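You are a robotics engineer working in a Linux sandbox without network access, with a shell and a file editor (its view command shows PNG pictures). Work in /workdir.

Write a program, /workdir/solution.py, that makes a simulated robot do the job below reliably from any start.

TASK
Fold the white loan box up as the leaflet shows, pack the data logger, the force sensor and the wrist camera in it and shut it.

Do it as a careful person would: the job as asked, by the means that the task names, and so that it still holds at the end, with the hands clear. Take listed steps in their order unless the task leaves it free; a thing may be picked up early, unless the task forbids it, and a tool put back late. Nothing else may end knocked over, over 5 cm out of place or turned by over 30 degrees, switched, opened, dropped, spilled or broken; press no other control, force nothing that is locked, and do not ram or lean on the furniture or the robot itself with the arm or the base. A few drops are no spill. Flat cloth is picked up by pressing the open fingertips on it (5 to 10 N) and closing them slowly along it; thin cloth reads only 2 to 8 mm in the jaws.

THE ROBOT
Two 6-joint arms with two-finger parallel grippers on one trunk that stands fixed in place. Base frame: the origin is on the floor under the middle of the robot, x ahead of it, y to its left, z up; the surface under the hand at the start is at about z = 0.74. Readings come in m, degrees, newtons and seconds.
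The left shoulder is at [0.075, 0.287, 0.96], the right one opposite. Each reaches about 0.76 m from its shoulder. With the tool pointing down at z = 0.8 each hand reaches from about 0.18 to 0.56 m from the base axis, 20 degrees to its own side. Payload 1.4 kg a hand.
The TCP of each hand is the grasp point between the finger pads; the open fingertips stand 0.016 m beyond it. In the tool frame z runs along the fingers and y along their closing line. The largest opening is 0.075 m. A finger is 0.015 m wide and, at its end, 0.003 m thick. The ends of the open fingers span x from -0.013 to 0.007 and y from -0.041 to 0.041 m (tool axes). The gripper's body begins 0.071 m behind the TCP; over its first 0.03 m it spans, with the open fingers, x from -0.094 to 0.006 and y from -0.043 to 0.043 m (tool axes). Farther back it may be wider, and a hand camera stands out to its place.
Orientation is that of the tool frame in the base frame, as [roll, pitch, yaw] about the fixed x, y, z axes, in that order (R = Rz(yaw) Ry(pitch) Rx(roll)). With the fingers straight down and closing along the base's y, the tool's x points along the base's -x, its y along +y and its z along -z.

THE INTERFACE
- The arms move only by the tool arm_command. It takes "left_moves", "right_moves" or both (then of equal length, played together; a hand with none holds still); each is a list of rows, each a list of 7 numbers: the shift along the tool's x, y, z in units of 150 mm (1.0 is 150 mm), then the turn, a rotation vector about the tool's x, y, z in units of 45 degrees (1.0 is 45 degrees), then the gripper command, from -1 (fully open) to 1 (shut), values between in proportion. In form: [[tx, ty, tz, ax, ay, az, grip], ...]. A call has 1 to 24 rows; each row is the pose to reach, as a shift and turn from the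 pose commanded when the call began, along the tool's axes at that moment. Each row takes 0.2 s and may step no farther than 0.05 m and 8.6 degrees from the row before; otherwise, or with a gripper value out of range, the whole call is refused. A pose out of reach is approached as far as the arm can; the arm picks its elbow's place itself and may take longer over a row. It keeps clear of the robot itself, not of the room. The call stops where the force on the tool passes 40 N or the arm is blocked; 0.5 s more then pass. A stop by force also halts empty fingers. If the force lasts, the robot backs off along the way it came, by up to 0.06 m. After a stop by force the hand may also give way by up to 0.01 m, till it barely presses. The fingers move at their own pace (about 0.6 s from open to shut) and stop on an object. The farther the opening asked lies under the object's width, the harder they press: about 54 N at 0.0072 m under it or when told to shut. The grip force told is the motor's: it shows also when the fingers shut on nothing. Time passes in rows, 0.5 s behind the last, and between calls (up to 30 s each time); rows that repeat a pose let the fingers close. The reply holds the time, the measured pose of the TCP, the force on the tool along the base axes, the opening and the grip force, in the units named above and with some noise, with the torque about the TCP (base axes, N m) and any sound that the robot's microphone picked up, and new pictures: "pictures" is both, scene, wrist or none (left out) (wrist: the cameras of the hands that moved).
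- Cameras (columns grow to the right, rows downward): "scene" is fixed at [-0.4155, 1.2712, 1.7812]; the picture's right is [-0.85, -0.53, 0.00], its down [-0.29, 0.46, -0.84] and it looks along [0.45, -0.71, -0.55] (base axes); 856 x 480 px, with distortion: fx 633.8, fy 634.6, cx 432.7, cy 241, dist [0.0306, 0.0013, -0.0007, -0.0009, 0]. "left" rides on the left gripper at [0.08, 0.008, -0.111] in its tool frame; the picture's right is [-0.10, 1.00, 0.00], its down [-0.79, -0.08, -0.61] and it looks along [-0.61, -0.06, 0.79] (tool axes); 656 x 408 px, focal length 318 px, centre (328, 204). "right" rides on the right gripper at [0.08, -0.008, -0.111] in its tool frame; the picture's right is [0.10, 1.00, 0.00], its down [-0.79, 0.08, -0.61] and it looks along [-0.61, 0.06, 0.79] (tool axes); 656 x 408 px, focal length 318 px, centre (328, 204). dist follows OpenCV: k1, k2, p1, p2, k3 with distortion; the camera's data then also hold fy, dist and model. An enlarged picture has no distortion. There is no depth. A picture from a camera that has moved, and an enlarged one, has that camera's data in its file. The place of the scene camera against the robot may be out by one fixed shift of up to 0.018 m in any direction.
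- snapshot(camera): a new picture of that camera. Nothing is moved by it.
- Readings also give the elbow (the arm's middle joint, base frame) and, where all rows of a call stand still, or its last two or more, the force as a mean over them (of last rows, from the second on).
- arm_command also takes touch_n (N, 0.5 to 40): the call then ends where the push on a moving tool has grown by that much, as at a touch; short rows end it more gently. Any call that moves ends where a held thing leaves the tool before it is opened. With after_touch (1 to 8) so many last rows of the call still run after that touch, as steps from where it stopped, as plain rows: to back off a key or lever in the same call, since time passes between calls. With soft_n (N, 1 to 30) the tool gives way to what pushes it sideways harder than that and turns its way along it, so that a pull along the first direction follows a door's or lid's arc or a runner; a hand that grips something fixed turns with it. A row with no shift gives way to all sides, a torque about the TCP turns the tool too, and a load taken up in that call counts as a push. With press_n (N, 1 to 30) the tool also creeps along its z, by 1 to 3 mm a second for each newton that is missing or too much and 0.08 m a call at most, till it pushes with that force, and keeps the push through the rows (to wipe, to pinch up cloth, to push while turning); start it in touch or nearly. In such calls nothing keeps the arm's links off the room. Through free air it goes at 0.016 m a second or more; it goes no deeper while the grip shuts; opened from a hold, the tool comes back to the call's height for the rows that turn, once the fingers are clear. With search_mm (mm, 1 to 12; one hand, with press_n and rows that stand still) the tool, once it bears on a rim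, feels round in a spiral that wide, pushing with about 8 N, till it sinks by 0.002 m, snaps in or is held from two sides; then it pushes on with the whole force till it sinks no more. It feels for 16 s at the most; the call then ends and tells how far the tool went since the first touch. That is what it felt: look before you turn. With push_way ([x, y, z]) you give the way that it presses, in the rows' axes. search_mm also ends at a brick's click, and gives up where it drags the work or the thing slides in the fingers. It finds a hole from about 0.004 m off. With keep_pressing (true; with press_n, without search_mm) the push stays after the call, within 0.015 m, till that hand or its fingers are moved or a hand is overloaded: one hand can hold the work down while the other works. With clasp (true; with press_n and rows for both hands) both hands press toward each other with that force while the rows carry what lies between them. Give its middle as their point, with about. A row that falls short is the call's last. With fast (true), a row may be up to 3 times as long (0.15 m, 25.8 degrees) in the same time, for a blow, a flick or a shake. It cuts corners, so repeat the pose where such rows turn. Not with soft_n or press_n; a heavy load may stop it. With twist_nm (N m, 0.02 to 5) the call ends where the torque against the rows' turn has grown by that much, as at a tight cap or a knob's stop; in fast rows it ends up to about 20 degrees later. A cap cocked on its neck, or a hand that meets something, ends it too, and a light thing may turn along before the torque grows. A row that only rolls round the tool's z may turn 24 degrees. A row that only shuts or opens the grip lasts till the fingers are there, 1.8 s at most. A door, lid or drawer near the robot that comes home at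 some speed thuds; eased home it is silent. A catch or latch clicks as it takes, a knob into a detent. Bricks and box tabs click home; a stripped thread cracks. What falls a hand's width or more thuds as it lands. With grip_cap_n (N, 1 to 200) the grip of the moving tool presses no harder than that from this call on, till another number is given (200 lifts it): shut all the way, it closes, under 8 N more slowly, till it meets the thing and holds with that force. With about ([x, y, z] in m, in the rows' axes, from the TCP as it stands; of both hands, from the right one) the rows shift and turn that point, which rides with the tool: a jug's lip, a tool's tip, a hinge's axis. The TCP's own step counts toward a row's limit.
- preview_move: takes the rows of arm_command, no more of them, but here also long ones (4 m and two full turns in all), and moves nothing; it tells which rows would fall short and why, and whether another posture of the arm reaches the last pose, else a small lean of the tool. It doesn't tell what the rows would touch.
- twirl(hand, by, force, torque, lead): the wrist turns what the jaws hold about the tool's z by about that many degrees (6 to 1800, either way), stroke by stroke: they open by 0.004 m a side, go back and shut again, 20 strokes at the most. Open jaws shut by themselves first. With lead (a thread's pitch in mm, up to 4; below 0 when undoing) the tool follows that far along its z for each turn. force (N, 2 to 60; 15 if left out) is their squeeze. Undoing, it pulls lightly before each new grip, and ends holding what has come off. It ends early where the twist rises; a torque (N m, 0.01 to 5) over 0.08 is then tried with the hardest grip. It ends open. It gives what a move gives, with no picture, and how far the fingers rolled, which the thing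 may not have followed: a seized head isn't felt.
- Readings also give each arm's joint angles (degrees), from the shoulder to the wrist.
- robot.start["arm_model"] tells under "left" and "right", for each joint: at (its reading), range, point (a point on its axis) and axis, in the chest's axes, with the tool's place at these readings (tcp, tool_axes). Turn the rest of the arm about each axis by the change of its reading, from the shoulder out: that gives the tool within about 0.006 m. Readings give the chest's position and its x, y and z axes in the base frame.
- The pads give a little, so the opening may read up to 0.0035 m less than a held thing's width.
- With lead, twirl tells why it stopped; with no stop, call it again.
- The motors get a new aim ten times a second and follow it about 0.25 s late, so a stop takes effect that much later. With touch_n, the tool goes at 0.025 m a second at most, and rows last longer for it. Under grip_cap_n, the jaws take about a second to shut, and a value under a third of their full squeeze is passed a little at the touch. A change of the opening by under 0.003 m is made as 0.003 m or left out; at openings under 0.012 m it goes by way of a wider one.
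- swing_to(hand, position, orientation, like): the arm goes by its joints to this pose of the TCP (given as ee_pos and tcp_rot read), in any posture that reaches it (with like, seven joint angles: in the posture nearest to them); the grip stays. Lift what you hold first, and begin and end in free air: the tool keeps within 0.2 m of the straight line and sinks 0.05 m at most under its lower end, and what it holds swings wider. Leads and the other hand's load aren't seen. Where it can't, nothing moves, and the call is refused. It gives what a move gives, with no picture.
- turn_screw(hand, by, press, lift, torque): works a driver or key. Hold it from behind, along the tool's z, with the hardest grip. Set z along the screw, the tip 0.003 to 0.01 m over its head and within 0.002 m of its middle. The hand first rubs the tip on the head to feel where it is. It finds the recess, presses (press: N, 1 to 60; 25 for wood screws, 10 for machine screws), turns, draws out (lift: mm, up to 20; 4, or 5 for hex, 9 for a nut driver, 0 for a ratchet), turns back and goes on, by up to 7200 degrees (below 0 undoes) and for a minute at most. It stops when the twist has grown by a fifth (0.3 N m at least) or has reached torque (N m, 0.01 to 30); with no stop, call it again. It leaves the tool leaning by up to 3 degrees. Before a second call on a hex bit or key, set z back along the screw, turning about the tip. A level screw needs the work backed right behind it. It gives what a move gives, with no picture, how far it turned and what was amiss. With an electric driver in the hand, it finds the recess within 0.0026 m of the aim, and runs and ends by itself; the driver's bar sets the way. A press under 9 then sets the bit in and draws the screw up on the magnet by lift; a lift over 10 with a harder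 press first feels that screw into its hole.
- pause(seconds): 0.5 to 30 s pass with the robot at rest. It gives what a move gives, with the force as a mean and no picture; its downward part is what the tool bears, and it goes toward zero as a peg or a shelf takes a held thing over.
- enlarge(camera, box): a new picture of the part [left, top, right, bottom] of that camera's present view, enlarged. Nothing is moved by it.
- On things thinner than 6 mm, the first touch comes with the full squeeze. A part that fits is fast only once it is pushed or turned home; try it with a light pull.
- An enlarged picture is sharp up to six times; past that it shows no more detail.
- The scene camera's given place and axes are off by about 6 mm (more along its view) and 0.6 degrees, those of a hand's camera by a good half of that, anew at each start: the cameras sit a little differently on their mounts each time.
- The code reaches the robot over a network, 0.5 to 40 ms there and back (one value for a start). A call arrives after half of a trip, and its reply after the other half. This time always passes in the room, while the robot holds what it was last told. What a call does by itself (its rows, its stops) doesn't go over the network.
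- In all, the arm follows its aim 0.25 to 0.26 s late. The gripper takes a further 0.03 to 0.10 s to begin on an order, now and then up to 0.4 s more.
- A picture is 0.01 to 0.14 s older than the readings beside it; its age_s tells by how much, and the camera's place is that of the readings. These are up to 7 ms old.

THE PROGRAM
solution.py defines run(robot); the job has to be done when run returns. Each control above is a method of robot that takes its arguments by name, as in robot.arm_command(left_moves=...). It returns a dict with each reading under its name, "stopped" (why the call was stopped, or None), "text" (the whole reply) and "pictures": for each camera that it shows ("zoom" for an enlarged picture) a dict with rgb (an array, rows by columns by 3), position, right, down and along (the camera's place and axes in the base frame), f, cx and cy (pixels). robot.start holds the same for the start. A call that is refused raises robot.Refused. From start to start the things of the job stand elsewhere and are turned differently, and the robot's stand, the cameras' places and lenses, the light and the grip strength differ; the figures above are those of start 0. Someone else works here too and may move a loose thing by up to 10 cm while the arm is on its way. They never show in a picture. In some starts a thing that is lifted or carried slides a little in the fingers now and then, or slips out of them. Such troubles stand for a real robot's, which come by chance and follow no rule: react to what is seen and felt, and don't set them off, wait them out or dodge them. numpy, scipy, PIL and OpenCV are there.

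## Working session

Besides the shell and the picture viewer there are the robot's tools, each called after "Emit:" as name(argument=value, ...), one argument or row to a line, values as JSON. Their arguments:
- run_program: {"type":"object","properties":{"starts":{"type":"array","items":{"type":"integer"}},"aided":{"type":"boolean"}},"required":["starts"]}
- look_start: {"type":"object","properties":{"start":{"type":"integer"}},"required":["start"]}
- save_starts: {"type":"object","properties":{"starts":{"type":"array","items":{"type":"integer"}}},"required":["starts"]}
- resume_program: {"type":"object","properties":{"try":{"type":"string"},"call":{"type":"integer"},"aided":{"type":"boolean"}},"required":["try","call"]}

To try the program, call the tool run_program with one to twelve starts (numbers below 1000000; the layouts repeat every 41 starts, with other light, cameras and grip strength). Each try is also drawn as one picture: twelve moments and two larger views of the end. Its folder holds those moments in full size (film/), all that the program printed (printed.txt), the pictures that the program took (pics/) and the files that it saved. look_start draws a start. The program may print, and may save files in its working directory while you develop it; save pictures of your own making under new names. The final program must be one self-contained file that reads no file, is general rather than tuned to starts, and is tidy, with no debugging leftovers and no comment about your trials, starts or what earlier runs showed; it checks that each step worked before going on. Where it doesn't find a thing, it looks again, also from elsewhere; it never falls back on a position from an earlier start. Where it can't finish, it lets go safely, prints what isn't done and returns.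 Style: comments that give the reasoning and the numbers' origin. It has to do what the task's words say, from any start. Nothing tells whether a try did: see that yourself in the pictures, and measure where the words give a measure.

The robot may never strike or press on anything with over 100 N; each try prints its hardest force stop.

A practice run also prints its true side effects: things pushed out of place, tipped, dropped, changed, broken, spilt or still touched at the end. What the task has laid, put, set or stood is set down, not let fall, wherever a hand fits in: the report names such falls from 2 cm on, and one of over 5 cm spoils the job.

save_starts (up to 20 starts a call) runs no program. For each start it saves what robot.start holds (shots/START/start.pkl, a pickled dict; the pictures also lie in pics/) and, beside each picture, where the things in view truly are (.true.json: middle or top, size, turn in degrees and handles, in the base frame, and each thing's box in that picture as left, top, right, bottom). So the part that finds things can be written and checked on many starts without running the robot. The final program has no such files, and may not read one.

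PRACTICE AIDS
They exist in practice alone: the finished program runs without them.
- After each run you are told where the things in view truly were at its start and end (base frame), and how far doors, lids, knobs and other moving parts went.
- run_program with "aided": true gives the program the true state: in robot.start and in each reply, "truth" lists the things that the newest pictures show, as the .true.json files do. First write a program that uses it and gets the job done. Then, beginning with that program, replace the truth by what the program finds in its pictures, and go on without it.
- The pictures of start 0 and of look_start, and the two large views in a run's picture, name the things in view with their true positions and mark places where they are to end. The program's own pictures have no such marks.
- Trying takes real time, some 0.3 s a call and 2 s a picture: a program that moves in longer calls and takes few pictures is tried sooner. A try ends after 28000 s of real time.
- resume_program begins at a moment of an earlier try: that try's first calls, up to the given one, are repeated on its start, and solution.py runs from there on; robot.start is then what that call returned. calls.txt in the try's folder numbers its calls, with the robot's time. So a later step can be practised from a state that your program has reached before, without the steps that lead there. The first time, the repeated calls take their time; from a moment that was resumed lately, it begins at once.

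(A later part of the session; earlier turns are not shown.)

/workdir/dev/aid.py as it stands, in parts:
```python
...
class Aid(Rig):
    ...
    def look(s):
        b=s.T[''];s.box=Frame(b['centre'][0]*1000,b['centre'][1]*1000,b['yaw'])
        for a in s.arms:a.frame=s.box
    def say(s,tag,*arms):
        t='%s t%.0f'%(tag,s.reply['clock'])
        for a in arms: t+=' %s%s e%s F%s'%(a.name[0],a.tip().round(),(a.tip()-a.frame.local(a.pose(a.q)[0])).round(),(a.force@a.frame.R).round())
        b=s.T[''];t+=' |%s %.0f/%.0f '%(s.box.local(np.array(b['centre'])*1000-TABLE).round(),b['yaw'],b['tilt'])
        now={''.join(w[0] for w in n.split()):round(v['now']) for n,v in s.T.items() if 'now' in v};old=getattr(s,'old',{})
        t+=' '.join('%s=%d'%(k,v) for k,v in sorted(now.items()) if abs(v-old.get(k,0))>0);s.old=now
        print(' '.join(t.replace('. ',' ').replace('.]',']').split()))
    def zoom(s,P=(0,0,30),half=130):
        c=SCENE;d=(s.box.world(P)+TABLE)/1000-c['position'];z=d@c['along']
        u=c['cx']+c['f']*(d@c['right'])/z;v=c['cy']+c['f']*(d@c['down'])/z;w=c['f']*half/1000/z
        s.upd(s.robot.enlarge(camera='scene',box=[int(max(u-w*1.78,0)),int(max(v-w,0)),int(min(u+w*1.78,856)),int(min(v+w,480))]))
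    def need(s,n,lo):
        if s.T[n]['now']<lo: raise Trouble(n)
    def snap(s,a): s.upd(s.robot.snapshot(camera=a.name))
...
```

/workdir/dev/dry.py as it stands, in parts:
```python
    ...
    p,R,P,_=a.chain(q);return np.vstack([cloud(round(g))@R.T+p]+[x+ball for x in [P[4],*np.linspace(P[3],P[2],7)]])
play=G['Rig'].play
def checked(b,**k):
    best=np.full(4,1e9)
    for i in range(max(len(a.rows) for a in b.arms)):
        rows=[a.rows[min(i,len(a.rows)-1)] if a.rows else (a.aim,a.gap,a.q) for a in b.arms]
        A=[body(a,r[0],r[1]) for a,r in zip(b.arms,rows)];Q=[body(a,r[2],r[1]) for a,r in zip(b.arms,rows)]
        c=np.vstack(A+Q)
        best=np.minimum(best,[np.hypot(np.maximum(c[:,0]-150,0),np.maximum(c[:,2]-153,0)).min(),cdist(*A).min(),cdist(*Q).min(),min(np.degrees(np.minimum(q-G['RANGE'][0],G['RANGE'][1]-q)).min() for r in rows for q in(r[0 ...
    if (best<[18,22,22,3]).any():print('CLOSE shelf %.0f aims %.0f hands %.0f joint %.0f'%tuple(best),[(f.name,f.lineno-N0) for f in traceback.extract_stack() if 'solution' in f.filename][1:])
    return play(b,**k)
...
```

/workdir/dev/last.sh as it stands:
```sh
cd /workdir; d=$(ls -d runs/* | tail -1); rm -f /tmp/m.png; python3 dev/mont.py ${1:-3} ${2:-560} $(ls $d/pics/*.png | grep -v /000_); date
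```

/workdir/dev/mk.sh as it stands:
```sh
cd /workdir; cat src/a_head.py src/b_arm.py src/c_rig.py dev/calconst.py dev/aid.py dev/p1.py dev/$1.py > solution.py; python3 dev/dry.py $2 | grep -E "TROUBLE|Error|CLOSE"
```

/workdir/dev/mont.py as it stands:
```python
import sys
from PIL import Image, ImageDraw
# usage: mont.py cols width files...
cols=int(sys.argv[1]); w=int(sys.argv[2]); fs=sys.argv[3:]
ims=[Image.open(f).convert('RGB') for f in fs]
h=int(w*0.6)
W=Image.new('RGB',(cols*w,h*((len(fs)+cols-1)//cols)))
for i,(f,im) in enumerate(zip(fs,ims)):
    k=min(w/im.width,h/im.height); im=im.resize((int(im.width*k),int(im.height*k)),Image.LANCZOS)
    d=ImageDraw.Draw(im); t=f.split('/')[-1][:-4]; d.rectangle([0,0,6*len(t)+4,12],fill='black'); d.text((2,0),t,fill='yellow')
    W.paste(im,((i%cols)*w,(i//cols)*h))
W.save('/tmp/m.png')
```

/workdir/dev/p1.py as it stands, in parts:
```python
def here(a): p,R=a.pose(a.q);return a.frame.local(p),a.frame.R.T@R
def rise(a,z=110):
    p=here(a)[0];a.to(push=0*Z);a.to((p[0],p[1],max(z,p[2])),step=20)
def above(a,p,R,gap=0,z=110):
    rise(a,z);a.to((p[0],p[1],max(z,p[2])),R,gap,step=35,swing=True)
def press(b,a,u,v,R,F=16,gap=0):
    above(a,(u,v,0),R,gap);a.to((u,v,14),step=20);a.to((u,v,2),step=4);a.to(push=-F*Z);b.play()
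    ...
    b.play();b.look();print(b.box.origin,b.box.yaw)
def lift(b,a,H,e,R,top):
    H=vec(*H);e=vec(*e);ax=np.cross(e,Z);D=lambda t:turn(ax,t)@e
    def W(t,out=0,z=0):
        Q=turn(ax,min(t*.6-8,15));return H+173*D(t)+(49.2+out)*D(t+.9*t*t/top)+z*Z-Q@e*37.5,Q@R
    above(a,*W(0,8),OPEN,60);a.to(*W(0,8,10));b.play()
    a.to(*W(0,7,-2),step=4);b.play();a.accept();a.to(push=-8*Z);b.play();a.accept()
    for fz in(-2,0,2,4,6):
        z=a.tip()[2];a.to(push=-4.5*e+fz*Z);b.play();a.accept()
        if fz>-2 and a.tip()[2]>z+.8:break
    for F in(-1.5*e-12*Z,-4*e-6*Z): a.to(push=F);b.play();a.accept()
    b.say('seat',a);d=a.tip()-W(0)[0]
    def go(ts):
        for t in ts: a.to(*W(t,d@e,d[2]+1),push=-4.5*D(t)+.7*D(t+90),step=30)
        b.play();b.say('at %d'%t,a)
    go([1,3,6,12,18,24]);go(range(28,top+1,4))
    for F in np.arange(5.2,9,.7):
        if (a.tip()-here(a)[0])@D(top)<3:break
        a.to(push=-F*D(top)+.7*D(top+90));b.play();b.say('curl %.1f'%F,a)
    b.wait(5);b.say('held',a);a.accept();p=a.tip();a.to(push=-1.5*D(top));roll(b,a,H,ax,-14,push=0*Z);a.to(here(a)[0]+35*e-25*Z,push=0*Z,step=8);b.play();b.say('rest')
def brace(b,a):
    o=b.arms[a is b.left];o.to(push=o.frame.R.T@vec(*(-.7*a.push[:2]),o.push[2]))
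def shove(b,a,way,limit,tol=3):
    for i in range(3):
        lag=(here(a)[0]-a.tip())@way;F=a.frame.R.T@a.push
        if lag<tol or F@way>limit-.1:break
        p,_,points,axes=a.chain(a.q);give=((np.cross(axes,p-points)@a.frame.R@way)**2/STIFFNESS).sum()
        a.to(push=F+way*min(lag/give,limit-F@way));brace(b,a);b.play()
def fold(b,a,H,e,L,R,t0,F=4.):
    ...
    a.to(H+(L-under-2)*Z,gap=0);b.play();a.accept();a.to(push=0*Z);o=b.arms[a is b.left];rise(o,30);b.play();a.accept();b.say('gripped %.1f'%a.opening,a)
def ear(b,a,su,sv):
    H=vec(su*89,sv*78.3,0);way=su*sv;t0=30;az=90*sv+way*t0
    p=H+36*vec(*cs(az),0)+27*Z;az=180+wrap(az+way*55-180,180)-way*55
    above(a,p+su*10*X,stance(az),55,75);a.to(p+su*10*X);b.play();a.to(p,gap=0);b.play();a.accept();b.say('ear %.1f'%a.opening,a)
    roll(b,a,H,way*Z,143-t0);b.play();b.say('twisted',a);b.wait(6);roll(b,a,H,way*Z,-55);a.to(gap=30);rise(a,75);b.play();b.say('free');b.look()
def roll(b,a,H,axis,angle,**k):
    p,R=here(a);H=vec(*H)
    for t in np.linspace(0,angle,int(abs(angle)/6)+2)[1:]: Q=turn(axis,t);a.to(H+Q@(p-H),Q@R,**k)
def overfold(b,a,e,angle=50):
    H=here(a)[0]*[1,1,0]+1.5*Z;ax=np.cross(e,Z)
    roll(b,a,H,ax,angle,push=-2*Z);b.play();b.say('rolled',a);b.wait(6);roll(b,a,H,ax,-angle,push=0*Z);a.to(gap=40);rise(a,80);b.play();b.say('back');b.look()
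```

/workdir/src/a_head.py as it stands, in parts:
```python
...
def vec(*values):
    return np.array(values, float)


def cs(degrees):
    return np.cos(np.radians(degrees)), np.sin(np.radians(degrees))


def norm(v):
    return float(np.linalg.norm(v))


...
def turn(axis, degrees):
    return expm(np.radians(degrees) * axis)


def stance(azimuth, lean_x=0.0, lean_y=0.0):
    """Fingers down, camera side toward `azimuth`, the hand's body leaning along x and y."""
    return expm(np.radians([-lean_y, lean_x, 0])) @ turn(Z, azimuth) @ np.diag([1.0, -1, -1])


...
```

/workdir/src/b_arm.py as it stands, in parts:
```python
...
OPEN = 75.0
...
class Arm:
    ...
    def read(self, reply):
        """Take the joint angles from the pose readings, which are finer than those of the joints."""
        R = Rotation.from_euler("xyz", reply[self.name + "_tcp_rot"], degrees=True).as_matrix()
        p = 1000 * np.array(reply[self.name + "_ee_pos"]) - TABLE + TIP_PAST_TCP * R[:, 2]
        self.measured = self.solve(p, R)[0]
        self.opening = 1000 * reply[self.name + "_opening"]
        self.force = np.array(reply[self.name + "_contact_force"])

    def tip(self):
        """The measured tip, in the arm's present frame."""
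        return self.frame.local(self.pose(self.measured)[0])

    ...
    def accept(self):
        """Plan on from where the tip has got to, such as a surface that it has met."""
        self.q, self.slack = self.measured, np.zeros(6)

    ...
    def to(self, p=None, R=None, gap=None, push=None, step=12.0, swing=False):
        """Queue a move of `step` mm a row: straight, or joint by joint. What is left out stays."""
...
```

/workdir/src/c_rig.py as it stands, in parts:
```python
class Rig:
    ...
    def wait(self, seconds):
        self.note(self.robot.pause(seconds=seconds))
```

```bash
cd /workdir && cat > dev/e16.py <<'EOF'
def trial(b,a,n,H,e,L,R,lean,f,follow):
    H=vec(*H);ax=np.cross(e,Z);D=lambda t:turn(ax,t)@e
    def W(t,out=0,z=0):
        Q=turn(ax,t*follow-lean);return H+(L+out)*D(t)+z*Z-Q@e*37.5,Q@R
    b.look();above(a,*W(0,8),OPEN,50);a.to(*W(0,8,10));b.play();b.snap(a);s='%s lean %d f %.1f from %.1f:'%(n,lean,f,b.T[n]['now'])
    a.to(*W(0,7,-2),step=4);b.play();a.accept();a.to(push=-8*Z);b.play();a.accept()
    rel=lambda:' (%.1f %.1f)'%((a.tip()-W(0)[0])@e,(a.tip()-W(0)[0])[2]);s+=rel()
    for fz in(-2,0,2,4,6):
        z=a.tip()[2];a.to(push=-4.5*e+fz*Z);b.play();a.accept()
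        if fz>-2 and a.tip()[2]>z+.8:break
    s+=rel()
    for F in(-1.5*e-12*Z,-f*e-8*Z): a.to(push=F);brace(b,a);b.play();a.accept()
    s+=' re'+rel();d=a.tip()-W(0)[0]
    for ts in([1,2,4,7],[10,14],[19,25],[32,40]):
        for t in ts: a.to(*W(t,d@e,d[2]+1),push=-f*e+Z,step=30)
        b.play();s+=' |%.0f'%b.T[n]['now']+rel()
        if t>10 and b.T[n]['now']<3:break
    ok=b.T[n]['now']>20
    a.to(here(a)[0]+20*e,push=0*Z,step=8);brace(b,a);b.play();print(s);return ok
def main(b,L,R):
    rise(L);b.play()
    for hold,n,H,e,l,S in(((20,-55),'left side',(-86.5,45,0),-X,49.2,stance(90,0,20)),((-20,-55),'right side',(86.5,45,0),X,49.2,stance(90,0,25))):
        press(b,R,*hold,stance(230,-10,-30),20)
        for k in((14,6,0),(20,6,.3),(20,8,0),(14,4.5,.6),(28,6,.3)):
            if trial(b,L,n,H,e,l,S,*k):break
        above(L,(0,160,0),stance(90,0,20),0,90);rise(R,50);b.play()
EOF
sh dev/mk.sh e16 385,77,0
```

```text
CLOSE shelf 149 aims 165 hands 165 joint 3 [('main', 2)]
CLOSE shelf 92 aims 63 hands 63 joint 3 [('main', 4), ('press', -88)]
CLOSE shelf 35 aims 66 hands 49 joint 3 [('main', 6), ('trial', -14)]
CLOSE shelf 12 aims 89 hands 71 joint 18 [('main', 6), ('trial', -13)]
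CLOSE shelf 12 aims 87 hands 86 joint 18 [('main', 6), ('trial', -10)]
CLOSE shelf 12 aims 89 hands 71 joint 18 [('main', 6), ('trial', -13)]
CLOSE shelf 12 aims 87 hands 86 joint 18 [('main', 6), ('trial', -10)]
CLOSE shelf 10 aims 66 hands 47 joint 14 [('main', 6), ('trial', -14)]
CLOSE shelf 12 aims 102 hands 84 joint 14 [('main', 6), ('trial', -13)]
CLOSE shelf 0 aims 105 hands 85 joint 13 [('main', 6), ('trial', -13)]
CLOSE shelf 0 aims 103 hands 101 joint 13 [('main', 6), ('trial', -10)]
CLOSE shelf 8 aims 102 hands 91 joint 14 [('main', 6), ('trial', -10)]
CLOSE shelf 3 aims 99 hands 79 joint 13 [('main', 6), ('trial', -7)]
CLOSE shelf 0 aims 95 hands 98 joint 13 [('main', 6), ('trial', -7)]
CLOSE shelf 5 aims 79 hands 84 joint 13 [('main', 6), ('trial', -3)]
CLOSE shelf 12 aims 79 hands 80 joint 15 [('main', 6), ('trial', -3)]
CLOSE shelf 0 aims 89 hands 85 joint 13 [('main', 6), ('trial', 0)]
CLOSE shelf 0 aims 49 hands 51 joint 13 [('main', 7)]
TROUBLE the left hand cannot reach [493. 122.  50.] [298, 401, 381, 305, 202]
```

Emit:
resume_program(
  try="035_start23",
  call=36,
  aided=true,
)

```text
start 23: the program ran to its end; ended at 132 s after 56 calls; force stops 0; side effects: loan box is still touched; picture: runs/044_start23/film.png
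truly, at the start (base frame, m): white loan box middle [0.402, 0.118, 0.741], turned 7.0 degrees; data logger middle [0.292, -0.13, 0.75], turned -66.0 degrees; white loan box inside top [0.402, 0.12, 0.743], turned 7.0 degrees; force sensor middle [0.478, -0.267, 0.75], turned 37.0 degrees; wrist camera middle [0.465, -0.187, 0.75], turned -157.0 degrees; white loan box inner wall middle [0.421, -0.042, 0.741], turned to 0.0 degrees (shut 90.0, open 0.0); white loan box left side middle [0.292, 0.105, 0.741], turned to 0.0 degrees (shut 90.0, open 0.0); white loan box wall top middle [0.418, -0.015, 0.741], turned to -0.0 degrees (shut 90.0, open 0.0); white loan box left front ear middle [0.304, -0.001, 0.741], turned to -0.0 degrees (shut 90.0, open 0.0); white loan box left back ear middle [0.28, 0.21, 0.741], turned to 0.0 degrees (shut 90.0, open 0.0); white loan box front wall middle [0.415, 0.013, 0.741], turned to -0.0 degrees (shut 90.0, open 0.0); white loan box back wall middle [0.39, 0.224, 0.741], turned to -0.0 degrees (shut 90.0, open 0.0); white loan box left lid wing middle [0.278, 0.315, 0.741], turned to 0.0 degrees (shut 90.0, open 0.0); white loan box right front ear middle [0.525, 0.024, 0.741], turned to -0.0 degrees (shut 90.0, open 0.0); white loan box lid middle [0.378, 0.324, 0.741], turned to 0.0 degrees (shut 90.0, open 0.0); white loan box right side middle [0.513, 0.131, 0.741], turned to 0.0 degrees (shut 90.0, open 0.0)
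truly, at the end (base frame, m): white loan box middle [0.386, 0.078, 0.741], turned -1.0 degrees; data logger middle [0.294, -0.268, 0.75], turned -179.0 degrees; white loan box inside top [0.386, 0.08, 0.743], turned -1.0 degrees; wrist camera middle [0.387, -0.268, 0.75], turned 180.0 degrees; white loan box front wall middle [0.384, -0.028, 0.742], turned to 0.0 degrees (shut 90.0, open 0.0); white loan box left side middle [0.274, 0.08, 0.741], turned to -0.0 degrees (shut 90.0, open 0.0); white loan box left back ear middle [0.276, 0.185, 0.742], turned to 0.0 degrees (shut 90.0, open 0.0); white loan box wall top middle [0.383, -0.056, 0.742], turned to 0.1 degrees (shut 90.0, open 0.0); white loan box inner wall middle [0.383, -0.084, 0.742], turned to -0.0 degrees (shut 90.0, open 0.0); white loan box right front ear middle [0.495, -0.031, 0.742], turned to 0.0 degrees (shut 90.0, open 0.0); white loan box right side middle [0.497, 0.076, 0.742], turned to 0.0 degrees (shut 90.0, open 0.0); white loan box left front ear middle [0.273, -0.028, 0.742], turned to 0.0 degrees (shut 90.0, open 0.0); white loan box back wall middle [0.387, 0.184, 0.741], turned to -0.0 degrees (shut 90.0, open 0.0); white loan box left lid wing middle [0.288, 0.29, 0.742], turned to 0.1 degrees (shut 90.0, open 0.0); white loan box lid middle [0.389, 0.285, 0.741], turned to -0.0 degrees (shut 90.0, open 0.0); white loan box right back ear middle [0.498, 0.182, 0.742], turned to 0.0 degrees (shut 90.0, open 0.0)
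truly, parts that move: white loan box inner wall turns from 90 (shut) to 0 (open) degrees: 0 at the start, 0 to 0 on the way, -0 at the end; white loan box left side turns from 90 (shut) to 0 (open) degrees: 0 at the start, 0 to 5 on the way, -0 at the end; white loan box wall top turns from 90 (shut) to 0 (open) degrees: -0 at the start, -0 to 0.1 on the way, 0.1 at the end; white loan box left front ear turns from 90 (shut) to 0 (open) degrees: -0 at the start, -0 to -0 on the way, 0 at the end; white loan box left back ear turns from 90 (shut) to 0 (open) degrees: 0 at the start, 0 to 0 on the way, 0 at the end; white loan box front wall turns from 90 (shut) to 0 (open) degrees: -0 at the start, -0 to -0 on the way, 0 at the end; white loan box back wall turns from 90 (shut) to 0 (open) degrees: -0 at the start, -0 to -0 on the way, -0 at the end; white loan box left lid wing turns from 90 (shut) to 0 (open) degrees: 0 at the start, 0 to 0.1 on the way, 0.1 at the end
left side lean 14 f 6.0 from 0.0: (9.4 -0.3) (-1.9 4.0) re (-0.4 1.6) |5 (-3.3 6.3) |-0 (-32.5 29.5)
left side lean 20 f 6.0 from -0.0: (11.8 -0.3) (-7.7 9.9) re (-7.9 5.8) |-0 (-52.9 37.5) |-0 (-55.9 40.0)
left side lean 20 f 8.0 from -0.0: (10.7 -0.1) (-5.5 8.4) re (-9.4 7.9) |-0 (-62.1 48.3) |-0 (-65.0 54.6)
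left side lean 14 f 4.5 from -0.0: (10.9 -0.2) (-2.0 4.9) re (-2.1 4.1) |-0 (-39.9 24.3) |-0 (-46.4 28.1)
  !! ["left hand out of reach, approached as far as the arm can: row 2 (row 2: the arm would meet the robot's body; short by 0.011 m and 2.0 degrees)"]
TROUBLE a move fell short [298, 401, 382, 256]
end t132 l[-113 48 19] e[0 0 0] F[-1 1 5] r[ 9 -63 -3] e[-10 -7 -5] F[ 0 -1 25] |[0 0 1] -1/0
```

```bash
cd /workdir && python3 - <<'EOF'
s=open('dev/p1.py').read()
i=s.index('def lift(');j=s.index('def brace(')
s=s[:i]+'''def lift(b,a,H,e,L,R,top):
    H=vec(*H);e=vec(*e);ax=np.cross(e,Z);D=lambda t:turn(ax,t)@e
    def W(t,out=0,z=0):
        Q=turn(ax,min(t*.7-6,16));return H+(L+out)*D(t)+z*Z-Q@e*37.5,Q@R
    above(a,*W(0,8),OPEN,60);a.to(*W(0,8,10));b.play()
    a.to(*W(0,7,-2),step=4);b.play();a.accept();a.to(push=-8*Z);b.play();a.accept()
    for fz in(-2,0,2,4,6):
        z=a.tip()[2];a.to(push=-4.5*e+fz*Z);b.play();a.accept()
        if fz>-2 and a.tip()[2]>z+.8:break
    for F in(-1.5*e-12*Z,-4*e-6*Z): a.to(push=F);b.play();a.accept()
    b.say('seat',a);d=a.tip()-W(0)[0]
    def go(ts,f=4.5):
        for t in ts: a.to(*W(t,d@e,d[2]+1),push=-f*D(t)+.7*D(t+90),step=30)
        b.play();b.say('at %d'%t,a)
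    go([1,3]+list(range(6,top+1,6)));b.wait(6);go(range(top-6,17,-6),3.5)
    rise(b.arms[a is b.left],50);a.to(push=0*Z);a.to(here(a)[0]+25*e,step=8);b.play();b.say('rest')
'''+s[j:]
i=s.index('def overfold(')
s=s[:i]+'''def overfold(b,a,e,angle=50):
    H=here(a)[0]*[1,1,0]+1.5*Z;ax=np.cross(e,Z)
    roll(b,a,H,ax,angle,push=-2*Z);b.play();b.say('rolled',a);b.wait(7);roll(b,a,H,ax,-angle,push=0*Z);return H
def letgo(b,a): a.to(gap=40);rise(a,80);b.play();b.say('back');b.look()
'''
open('dev/p1.py','w').write(s)
s=open('dev/dry.py').read()
s=s.replace("    if (best<[18,22,22,3]).any():print(","    ln=[f.lineno for f in traceback.extract_stack() if f.name=='main'][-1]\n    if (best<[18,22,22,2]).any() and not SEEN.get(ln):SEEN[ln]=1;print(").replace("play=G['Rig'].play","play=G['Rig'].play;SEEN={}")
open('dev/dry.py','w').write(s)
EOF
cat > dev/e14.py <<'EOF'
def main(b,L,R):
    rise(L);b.play()
    press(b,R,115,-55,stance(270,-8,-35),16);b.say('hold',R)
    lift(b,L,(86.5,25,0),-X,222.2,stance(90,0,20),54)
    above(L,(0,160,0),stance(90,0,20),0,100);b.play();b.look();b.say('free')
    for s,n in((1,'right side'),(-1,'left side')):
        b.need(n,6);press(b,R,-25*s,-50,stance(230,-10,-30),18)
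        fold(b,L,(86.5*s,50,0),s*X,49.2,stance(90,0,35),b.T[n]['now']);b.need(n,70)
        above(R,(0,-200,0),stance(230,0,-25),0,80);b.play();H=overfold(b,L,s*X,50)
        if s>0:
            b.play();b.look();press(b,R,-112,-55,stance(260,0,-30),14);H=here(L)[0]*[1,1,0]+(-173,0,1.5)
            roll(b,L,H,-Y,60);b.play();b.say('tipped',L);b.wait(6);roll(b,L,H,Y,35);b.play();rise(R,60);b.play();roll(b,L,H,Y,25)
        letgo(b,L);L.to((0,150,100));b.play()
    press(b,L,0,160,stance(130,0,20),12)
    ear(b,R,1,-1);ear(b,R,-1,-1);R.to((0,-150,90));rise(L,80);b.play()
    press(b,R,0,-125,stance(230,0,-20),12)
    ear(b,L,1,1);ear(b,L,-1,1);rise(R);L.to((0,300,120));b.play();b.zoom()
EOF
sh dev/mk.sh e14 385,77,-1
```

```text
CLOSE shelf 83 aims 52 hands 9 joint 14 [('main', 4), ('lift', -31), ('go', -32)]
CLOSE shelf 136 aims 161 hands 153 joint 1 [('main', 9), ('overfold', -1)]
```

```bash
cd /workdir && sed -i 's/(86.5,25,0)/(86.5,42,0)/; s/stance(90,0,35)/stance(90,0,40)/' dev/e14.py && sh dev/mk.sh e14 385,77,-1
```

```text
CLOSE shelf 85 aims 64 hands 17 joint 14 [('main', 4), ('lift', -31), ('go', -32)]
```

Emit:
resume_program(
  try="035_start23",
  call=36,
  aided=true,
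)

```text
start 23: the program ran to its end; ended at 289 s after 75 calls; force stops 0; side effects: none; picture: runs/045_start23/film.png
truly, at the start (base frame, m): white loan box middle [0.402, 0.118, 0.741], turned 7.0 degrees; data logger middle [0.292, -0.13, 0.75], turned -66.0 degrees; white loan box inside top [0.402, 0.12, 0.743], turned 7.0 degrees; force sensor middle [0.478, -0.267, 0.75], turned 37.0 degrees; wrist camera middle [0.465, -0.187, 0.75], turned -157.0 degrees; white loan box inner wall middle [0.421, -0.042, 0.741], turned to 0.0 degrees (shut 90.0, open 0.0); white loan box left side middle [0.292, 0.105, 0.741], turned to 0.0 degrees (shut 90.0, open 0.0); white loan box wall top middle [0.418, -0.015, 0.741], turned to -0.0 degrees (shut 90.0, open 0.0); white loan box left front ear middle [0.304, -0.001, 0.741], turned to -0.0 degrees (shut 90.0, open 0.0); white loan box left back ear middle [0.28, 0.21, 0.741], turned to 0.0 degrees (shut 90.0, open 0.0); white loan box front wall middle [0.415, 0.013, 0.741], turned to -0.0 degrees (shut 90.0, open 0.0); white loan box back wall middle [0.39, 0.224, 0.741], turned to -0.0 degrees (shut 90.0, open 0.0); white loan box left lid wing middle [0.278, 0.315, 0.741], turned to 0.0 degrees (shut 90.0, open 0.0); white loan box right front ear middle [0.525, 0.024, 0.741], turned to -0.0 degrees (shut 90.0, open 0.0); white loan box lid middle [0.378, 0.324, 0.741], turned to 0.0 degrees (shut 90.0, open 0.0); white loan box right side middle [0.513, 0.131, 0.741], turned to 0.0 degrees (shut 90.0, open 0.0)
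truly, at the end (base frame, m): white loan box middle [0.353, 0.081, 0.742], turned 0.0 degrees; data logger middle [0.294, -0.268, 0.75], turned -179.0 degrees; white loan box inside top [0.353, 0.083, 0.743], turned 0.0 degrees; wrist camera middle [0.387, -0.268, 0.75], turned 180.0 degrees; white loan box left front ear middle [0.291, 0.0, 0.77], turned to 83.9 degrees (shut 90.0, open 0.0); white loan box right front ear middle [0.419, -0.006, 0.772], turned to 72.1 degrees (shut 90.0, open 0.0); white loan box wall top middle [0.353, -0.053, 0.742], turned to 0.0 degrees (shut 90.0, open 0.0); white loan box front wall middle [0.353, -0.025, 0.742], turned to 0.2 degrees (shut 90.0, open 0.0); white loan box inner wall middle [0.353, -0.08, 0.742], turned to 1.3 degrees (shut 90.0, open 0.0); white loan box lid flap middle [0.353, 0.385, 0.742], turned to 0.4 degrees (shut 90.0, open 0.0); white loan box lid middle [0.353, 0.289, 0.741], turned to 0.0 degrees (shut 90.0, open 0.0); white loan box left side middle [0.263, 0.081, 0.766], turned to 80.9 degrees (shut 90.0, open 0.0); white loan box left lid wing middle [0.252, 0.292, 0.743], turned to 5.4 degrees (shut 90.0, open 0.0); white loan box right side middle [0.446, 0.081, 0.765], turned to 75.3 degrees (shut 90.0, open 0.0); white loan box right lid wing middle [0.454, 0.292, 0.742], turned to 1.3 degrees (shut 90.0, open 0.0); white loan box back wall middle [0.353, 0.188, 0.742], turned to -0.0 degrees (shut 90.0, open 0.0)
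truly, parts that move: white loan box inner wall turns from 90 (shut) to 0 (open) degrees: 0 at the start, 0 to 1.4 on the way, 1.3 at the end; white loan box left side turns from 90 (shut) to 0 (open) degrees: 0 at the start, 0 to 136.8 on the way, 80.9 at the end; white loan box wall top turns from 90 (shut) to 0 (open) degrees: -0 at the start, -0 to 3 on the way, 0 at the end; white loan box left front ear turns from 90 (shut) to 0 (open) degrees: -0 at the start, -3.2 to 143.7 on the way, 83.9 at the end; white loan box left back ear turns from 90 (shut) to 0 (open) degrees: 0 at the start, -3.3 to 142.6 on the way, 83.6 at the end; white loan box front wall turns from 90 (shut) to 0 (open) degrees: -0 at the start, -4 to 2.7 on the way, 0.2 at the end; white loan box back wall turns from 90 (shut) to 0 (open) degrees: -0 at the start, -4.6 to 9.2 on the way, -0 at the end; white loan box left lid wing turns from 90 (shut) to 0 (open) degrees: 0 at the start, 0 to 5.4 on the way, 5.4 at the end
hold t74 r[107 -57 -2] e[-8 -2 -4] F[-1 -1 19] |[-0 1 2] 0/0
seat t86 l[-97 45 5] e[0 0 0] F[-2 -1 6] |[1 1 2] -1/0
at 54 t89 l[-10 41 166] e[-3 -1 -5] F[-6 -1 2] |[33 1 71] 1/49 bw=9 fw=3 ls=7 rfe=2 rs=47
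at 18 t97 l[-69 40 68] e[17 -2 1] F[ 2 0 -1] |[2 5 4] -2/2 bw=0 fw=0 ls=0 rfe=1 rs=2
rest t100 |[2 5 2] -2/0 rs=10
free t102 |[0 0 2] -2/0 rlw=1
seat t111 l[96 51 7] e[-2 1 1] F[ 8 0 -1] |[1 0 1] -2/0
at 29 4.0 t113 l[96 52 19] e[-0 2 -2] F[ 8 1 -2] |[0 0 1] -2/0 rs=26
at 49 4.0 t114 l[92 54 28] e[ 1 4 -4] F[ 8 1 -3] |[-1 1 1] -1/0 rs=40
at 70 4.0 t115 l[87 56 37] e[ 3 6 -2] F[ 8 1 -1] |[-2 2 1] 0/0 rs=57
gripped 1.9 t118 l[84 55 43] e[0 0 0] F[ 1 -0 0] |[-3 2 2] 0/0 rs=89
rolled t122 l[52 54 31] e[ 0 -1 3] F[-1 1 6] |[0 0 3] -2/1 bw=1 lbe=1 rbe=-3 rfe=-2 rs=138
tipped t142 l[-48 51 176] e[ 0 -4 4] F[ 5 -5 -2] |[-56 0 81] -4/58 bw=2 fw=2 l=12 lfe=3 ls=56 rbe=-1 rfe=-1 rs=92
back t157 |[-11 1 2] 0/0 bw=0 fw=1 l=0 lfe=1 ls=23 rs=82
seat t170 l[-94 51 7] e[3 1 1] F[-7 1 3] |[0 0 1] -1/0 llw=5 ls=24
at 38 4.0 t171 l[-92 51 14] e[ 2 1 -1] F[-4 1 -0] |[1 0 1] -1/0 ls=35
at 54 4.0 t172 l[-90 50 21] e[-1 0 -2] F[-5 -0 -2] |[1 0 1] -1/0 ls=48
at 70 4.0 t173 l[-83 50 28] e[ 1 0 -0] F[-6 0 1] |[ 2 -1 1] -1/0 ls=66
gripped 1.9 t176 l[-85 48 29] e[0 0 0] F[ 1 0 -1] |[ 2 -1 2] -1/0 ls=89
rolled t180 l[-54 46 21] e[11 -2 2] F[ 0 -0 6] |[13 -2 3] 0/1 bw=1 fw=0 lbe=-1 lfe=-1 ls=136
back t192 |[-6 2 2] -1/0 bw=0 ls=80
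ear 2.2 t204 r[ 67 -112 16] e[0 0 0] F[ 5 4 -3] |[0 0 5] -1/0 bw=-4 l=4 rfe=29 rs=90
twisted t208 r[ 43 -57 17] e[-23 -12 1] F[1 2 2] |[-9 2 2] -6/1 bw=-2 fw=1 l=2 rfe=123 rs=80
free t219 |[-9 2 2] -7/0 bw=0 fw=0 l=0 rfe=72 rs=78
ear 1.9 t223 r[ -72 -111 27] e[0 0 0] F[-3 -1 1] |[-4 -1 3] -8/1 bw=1 lfe=31 ls=90
twisted t228 r[-69 -48 26] e[-3 2 -1] F[-1 0 3] |[-4 -1 3] -8/1 bw=-4 fw=1 l=3 lfe=142 ls=89
free t238 |[-4 -1 2] -8/0 bw=-1 l=1 lfe=84 ls=81
ear 1.9 t250 l[ 71 107 22] e[0 0 0] F[ 3 -1 0] |[-1 1 3] -7/0 fw=-1 l=0 rbe=29 rs=89 wt=1
twisted t254 l[49 65 23] e[-20 14 2] F[ 1 2 -0] |[-11 -5 3] -1/1 bw=1 fw=-4 iw=1 rbe=123 rs=78 wt=3
free t264 |[-12 -6 2] 0/0 bw=0 fw=0 ls=80 rbe=72 rs=75 wt=0
ear 1.9 t270 l[-73 110 27] e[0 0 0] F[-3 -0 1] |[-2 1 3] 0/1 bw=-1 fw=1 lbe=30 ls=90
twisted t274 l[-69 55 26] e[-2 4 -1] F[ 1 0 -0] |[-2 1 2] 0/0 bw=0 fw=0 lbe=142
free t284 |[-2 1 2] 0/0 lbe=84 ls=81
```

```bash
cd /workdir
grep -n -A6 "HALF" dev/vis0.py | head -20; tail -2 runs/045_start23/calls.txt; ls runs/045_start23/pics
```

```text
3:HALF=np.array([(0,-182.6),(30.3,-182.6),(31.8,-185.6),(63.7,-185.6),(65,-182.6),(81,-182.6),(84,-131.6),(88,-131.4),(88,-84),(89.8,-84),(89.8,-136.8),(124,-136.8),(133.8,-117.2),(133.8,-79),(135.7,-79),(135.7,78.5),(134,78.5),(134,114.8),(124.5,134.2),(90,134.2),(90,80),(87,80),(87,130.7),(83.2,131),(84,136.8),(96.5,142.8),(106.3,152.2),(115.3,165.5),(123.7,182),(123.8,261.4),(83.5,276.3),(83.2,283.3),(77.8,283.3),(65.8,324.3),(0,324.3)])/1000
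4-def outline(step=.006):
5-    P=[];N=[]
6-    slot=np.array([(29.4,-76.4),(29.4,-71.9),(65.8,-71.9),(65.8,-76.4),(29.4,-76.4)])/1000
7:    for C in (HALF,):
8-        for a,b in zip(C[:-1],C[1:]):
9-            L=np.linalg.norm(b-a)
10-            if L<.01 or (.086<a[0]<.091 and .086<b[0]<.091): continue
11-            n=int(L/step); d=(b-a)/L
12-            for k in range(n):
13-                p=a+(b-a)*(k+.5)/n
110 288.7 s arm_command
111 288.8 s enlarge
144_zoom.json
144_zoom.png
```

```bash
cd /workdir && sh dev/last.sh 1 856
```

```text
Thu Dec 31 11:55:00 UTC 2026
```

View /tmp/m.png

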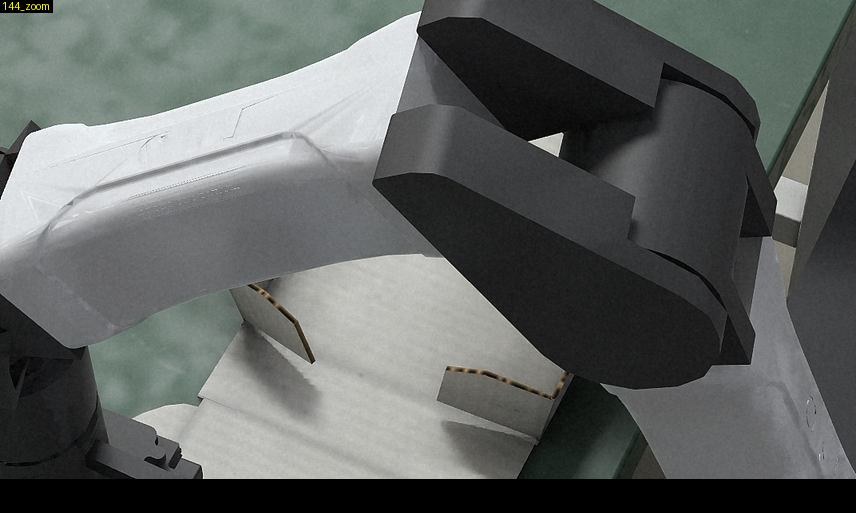

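```bash
cd /workdir && python3 - <<'EOF'
s=open('dev/p1.py').read()
s=s.replace("def ear(b,a,su,sv):","def ear(b,a,su,sv,t0=30):").replace("way=su*sv;t0=30;","way=su*sv;").replace("p=H+36*vec(*cs(az),0)+27*Z","p=H+43*vec(*cs(az),0)+32*Z").replace("p+su*10*X","p+su*(t0<40)*12*X")
s+='''def front(b,L,R,u=15):
    S=stance(90,0,30);above(L,(92,40,0),S,45,80);L.to((92,40,22));b.play();L.to((88,40,22),gap=0);b.play();L.accept();p,S=here(L)
    L.to(p+45*Z,turn(X,-4)@S);b.play();b.say('lifted',L)
    def go(P,lam,g,F): R.to(vec(u,*P)-g/2*vec(0,*cs(lam)),stance(180,0,-lam),g,vec(0,*F),step=8)
    above(R,(u,-215,0),stance(180,0,-55),0,50);R.to((u,-215,10));R.to((u,-163,10));b.play();b.snap(R)
    L.to(p,S);L.to(push=-14*Z);b.play();b.say('down',L,R)
    for t in range(15,91,5):
        c,s=cs(t);go((-81.5-86*c-4*s,1.5+86*s-4*c),55-t/18,np.interp(t,(60,90),(0,45)),(3*s,3*c))
        if t%45==0:brace(b,R);b.play();b.say('wall %d'%t,R)
    for t in range(10,171,10):
        c,s=cs(t);P=vec(-81.5,50.7)+6.7*vec(*cs(90-t/2))+30*vec(s,c)+2.5*vec(-c,s);lam=np.interp(t,(0,70,90,135,160),(50,40,30,5,0))
        go(P,lam,(P[0]+86)/cs(lam)[0] if t>=70 else 46,(max(7*c,4),-8*s))
        if t%30==0:brace(b,R);b.play();shove(b,R,vec(0,max(c,0),-s)/norm((max(c,0),s)),14,4);b.say('roll %d %.0f'%(t,norm(R.push)),R)
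        if t%60==0:b.snap(R)
    R.to(gap=0);b.play();b.say('squeezed %.1f'%R.opening,R);b.snap(R);b.wait(3)
    R.to(push=0*Z);brace(b,R);R.to(gap=35);b.play();b.say('open',R);L.to(push=0*Z);L.to(gap=40);rise(L,80);rise(R,80);b.play();b.snap(R);b.say('free')
'''
open('dev/p1.py','w').write(s)
EOF
cat > dev/e17.py <<'EOF'
def main(b,L,R):
    press(b,L,0,160,stance(130,0,20),12)
    ear(b,R,1,-1,72);R.to((0,-150,90));rise(L,80);b.play()
    press(b,R,0,-125,stance(230,0,-20),12)
    ear(b,L,1,1,72);above(R,(0,-220,0),stance(180,0,-40),0,100);b.play()
    front(b,L,R);L.to((-50,380,150));b.play();b.zoom()
EOF
sh dev/mk.sh e17 353,81,0
```

```text
CLOSE shelf 95 aims 55 hands 9 joint 40 [('main', 5), ('ear', -23)]
CLOSE shelf 100 aims 21 hands 23 joint 53 [('main', 6), ('front', -3)]
TROUBLE the left hand cannot reach [303. 461. 150.] [298, 396, 202]
```

```bash
cd /workdir && sed -i 's/press(b,R,0,-125,stance(230,0,-20),12)/press(b,R,0,-120,stance(230,0,-35),12)/; s/L.to((-50,380,150))/L.to((0,330,120),stance(180))/' dev/e17.py dev/e14.py && sed -i 's/(92,40,/(92,48,/g; s/(88,40,/(88,48,/' dev/p1.py && sh dev/mk.sh e17 353,81,0
```

```text
CLOSE shelf 103 aims 11 hands 25 joint 42 [('main', 6), ('front', -3)]
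```

Emit:
resume_program(
  try="045_start23",
  call=110,
  aided=true,
)

```text
start 23: the program ran to its end; ended at 381 s after 40 calls; force stops 0; side effects: none; picture: runs/046_start23/film.png
truly, at the start (base frame, m): white loan box middle [0.402, 0.118, 0.741], turned 7.0 degrees; data logger middle [0.292, -0.13, 0.75], turned -66.0 degrees; white loan box inside top [0.402, 0.12, 0.743], turned 7.0 degrees; force sensor middle [0.478, -0.267, 0.75], turned 37.0 degrees; wrist camera middle [0.465, -0.187, 0.75], turned -157.0 degrees; white loan box inner wall middle [0.421, -0.042, 0.741], turned to 0.0 degrees (shut 90.0, open 0.0); white loan box left side middle [0.292, 0.105, 0.741], turned to 0.0 degrees (shut 90.0, open 0.0); white loan box wall top middle [0.418, -0.015, 0.741], turned to -0.0 degrees (shut 90.0, open 0.0); white loan box left front ear middle [0.304, -0.001, 0.741], turned to -0.0 degrees (shut 90.0, open 0.0); white loan box left back ear middle [0.28, 0.21, 0.741], turned to 0.0 degrees (shut 90.0, open 0.0); white loan box front wall middle [0.415, 0.013, 0.741], turned to -0.0 degrees (shut 90.0, open 0.0); white loan box back wall middle [0.39, 0.224, 0.741], turned to -0.0 degrees (shut 90.0, open 0.0); white loan box left lid wing middle [0.278, 0.315, 0.741], turned to 0.0 degrees (shut 90.0, open 0.0); white loan box right front ear middle [0.525, 0.024, 0.741], turned to -0.0 degrees (shut 90.0, open 0.0); white loan box lid middle [0.378, 0.324, 0.741], turned to 0.0 degrees (shut 90.0, open 0.0); white loan box right side middle [0.513, 0.131, 0.741], turned to 0.0 degrees (shut 90.0, open 0.0)
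truly, at the end (base frame, m): white loan box middle [0.341, 0.084, 0.742], turned 3.0 degrees; data logger middle [0.294, -0.268, 0.75], turned -179.0 degrees; white loan box inside top [0.34, 0.085, 0.744], turned 3.0 degrees; force sensor middle [0.478, -0.267, 0.75], turned 37.0 degrees; wrist camera middle [0.387, -0.268, 0.75], turned 180.0 degrees; white loan box inner wall middle [0.345, -0.009, 0.802], turned to 38.3 degrees (shut 90.0, open 0.0); white loan box wall top middle [0.346, -0.028, 0.783], turned to 51.2 degrees (shut 90.0, open 0.0); white loan box right front ear middle [0.406, 0.005, 0.77], turned to 83.4 degrees (shut 90.0, open 0.0); white loan box front wall middle [0.345, -0.013, 0.761], turned to 51.3 degrees (shut 90.0, open 0.0); white loan box right side middle [0.43, 0.088, 0.767], turned to 82.4 degrees (shut 90.0, open 0.0); white loan box lid flap middle [0.325, 0.387, 0.748], turned to 0.4 degrees (shut 90.0, open 0.0); white loan box left side middle [0.25, 0.079, 0.767], turned to 80.9 degrees (shut 90.0, open 0.0); white loan box lid middle [0.33, 0.291, 0.744], turned to 4.2 degrees (shut 90.0, open 0.0); white loan box right back ear middle [0.399, 0.168, 0.771], turned to 82.2 degrees (shut 90.0, open 0.0); white loan box left back ear middle [0.273, 0.162, 0.772], turned to 83.4 degrees (shut 90.0, open 0.0); white loan box right lid wing middle [0.431, 0.299, 0.745], turned to 1.3 degrees (shut 90.0, open 0.0)
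truly, parts that move: white loan box inner wall turns from 90 (shut) to 0 (open) degrees: 0 at the start, 0 to 70.3 on the way, 38.3 at the end; white loan box left side turns from 90 (shut) to 0 (open) degrees: 0 at the start, 0 to 136.8 on the way, 80.9 at the end; white loan box wall top turns from 90 (shut) to 0 (open) degrees: -0 at the start, -0 to 91.3 on the way, 51.2 at the end; white loan box left front ear turns from 90 (shut) to 0 (open) degrees: -0 at the start, -3.2 to 143.7 on the way, 84.1 at the end; white loan box left back ear turns from 90 (shut) to 0 (open) degrees: 0 at the start, -3.3 to 142.6 on the way, 83.4 at the end; white loan box front wall turns from 90 (shut) to 0 (open) degrees: -0 at the start, -14.3 to 90.6 on the way, 51.3 at the end; white loan box back wall turns from 90 (shut) to 0 (open) degrees: -0 at the start, -22.8 to 9.2 on the way, -2.9 at the end; white loan box left lid wing turns from 90 (shut) to 0 (open) degrees: 0 at the start, 0 to 5.4 on the way, 5.4 at the end
ear 2.5 t300 r[ 45 -90 28] e[0 0 0] F[-2 -4 6] |[0 0 2] 0/0 iw=1 lbe=84 lfe=84 llw=5 ls=81 rbe=72 rfe=73 rlw=1 rs=75
twisted t303 r[ 59 -41 26] e[-5 -1 -3] F[ 2 7 -2] |[0 0 9] 0/5 bw=-23 fw=5 l=18 rfe=140 rs=84
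free t313 |[ 0 -3 4] 0/2 bw=-7 fw=1 l=6 rfe=83 rs=79
ear 2.2 t325 l[47 92 30] e[0 0 0] F[0 2 4] |[0 1 4] 0/2 fw=2 rbe=73 rs=80
twisted t328 l[49 54 25] e[-13 11 -5] F[-0 -3 -2] |[-9 5 6] 3/3 bw=3 fw=-14 iw=3 rbe=138 rs=79 wt=8
free t338 |[-9 6 3] 3/1 bw=-4 fw=1 iw=1 rbe=82 rs=77 wt=1
lifted t349 l[85 51 61] e[-1 3 -3] F[-1 -0 -1] |[-2 1 30] 3/11 bw=-3 l=5 lbe=83 rs=78
down t355 l[82 49 16] e[-4 1 -4] F[-1 2 16] r[ 14 -164 8] e[-1 -1 -2] F[ 1 -0 -2] |[-4 0 2] 3/0 bw=0 fw=10 iw=4 l=4 rs=89 wt=5
wall 45 t357 r[ 15 -142 63] e[-0 3 3] F[ 0 -2 -3] |[-4 0 2] 3/0 fw=39 iw=7 rfe=85 wt=8
wall 90 t359 r[ 13 -95 74] e[-2 5 4] F[-3 -3 1] |[-4 0 1] 3/0 fw=84 lfe=88 ls=80 rfe=89
roll 30 7 t361 r[ 13 -76 70] e[-2 7 2] F[-2 -4 5] |[-4 0 1] 3/0 fw=91 iw=13 lfe=92 rfe=90 wt=15
roll 60 8 t362 r[ 13 -64 58] e[-2 7 -0] F[-1 -1 5] |[-4 0 1] 3/0 fw=90 lfe=96 wt=40
roll 90 9 t363 r[ 12 -61 49] e[-3 6 3] F[-2 -3 8] |[-4 0 1] 3/0 iw=21 lfe=97 ls=82 wt=52
roll 120 8 t364 r[ 13 -61 36] e[-2 7 -1] F[-1 -5 7] |[-4 0 1] 3/0 lfe=94 ls=89 rfe=91 wt=86
roll 150 6 t366 r[ 14 -64 31] e[-1 7 4] F[-3 -6 6] |[-4 0 2] 3/0 iw=40 lfe=92 ls=90 wt=91
squeezed 15.2 t367 r[ 14 -71 30] e[-1 6 8] F[-0 -3 8] |[-4 0 1] 3/0 iw=69 lfe=91 ls=89 rfe=90
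open t372 r[ 17 -73 30] e[2 4 7] F[0 1 2] |[-4 0 1] 3/0 fw=87 iw=56 lfe=89 rfe=89 wt=83
free t375 |[-3 0 2] 3/1 bw=-3 fw=51 iw=38 lfe=84 ls=81 rfe=83 rs=82 wt=51
```

```bash
cd /workdir && sh dev/last.sh 3 430; grep -n "" runs/046_start23/calls.txt | sed -n '126,152p' | awk '{printf "%s ", $0}'
```

```text
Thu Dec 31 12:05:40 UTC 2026
126:126 341.9 s arm_command 127:127 346.5 s arm_command 128:128 347.7 s arm_command 129:129 349.1 s arm_command 130:130 352.4 s arm_command 131:131 352.5 s snapshot 132:132 354.6 s arm_command 133:133 356.8 s arm_command 134:134 359.4 s arm_command 135:135 360.7 s arm_command 136:136 361.8 s arm_command 137:137 361.9 s snapshot 138:138 363.1 s arm_command 139:139 364.2 s arm_command 140:140 364.2 s snapshot 141:141 365.9 s arm_command 142:142 367.0 s arm_command 143:143 367.1 s snapshot 144:144 370.6 s pause 145:145 372.0 s arm_command 146:146 374.9 s arm_command 147:147 375.0 s snapshot 148:148 380.3 s arm_command 149:149 381.2 s arm_command 150:150 381.2 s enlarge 
```

View /tmp/m.png

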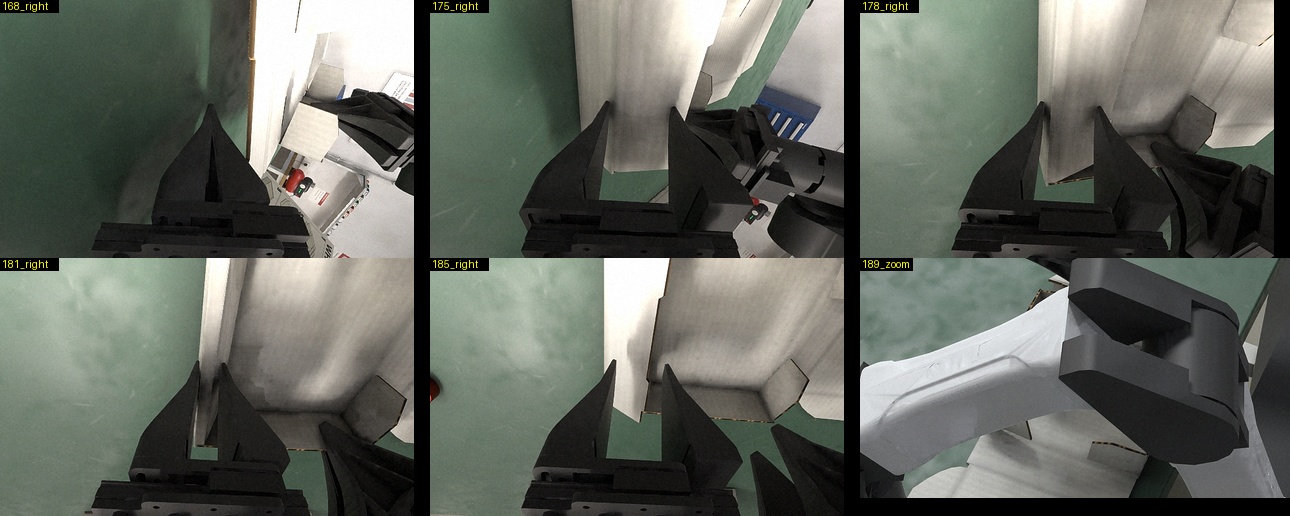

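```bash
cd /workdir && python3 - <<'EOF'
s=open('dev/p1.py').read()
s=s.replace("for t in range(10,171,10):","for t in range(10,141,10):").replace("        if t%60==0:b.snap(R)\n","    R.to((u,-72,9),stance(180),27,vec(0,3,-14),step=5);b.play();b.say('deep',R);shove(b,R,-Z,26,3);b.say('deep %.0f'%norm(R.push),R)\n").replace("R.to(gap=0);b.play();b.say('squeezed","R.to((u,-78,9),gap=0,push=-5*Z);b.play();b.say('squeezed").replace("b.play();b.snap(R)\n    L.to(p,S)","b.play()\n    L.to(p,S)")
open('dev/p1.py','w').write(s)
EOF
cat > dev/e17.py <<'EOF'
def main(b,L,R):
    front(b,L,R,0)
EOF
sh dev/mk.sh e17 343,84,3
```

```text
CLOSE shelf 75 aims 16 hands 21 joint 44 [('main', 2), ('front', -2)]
```

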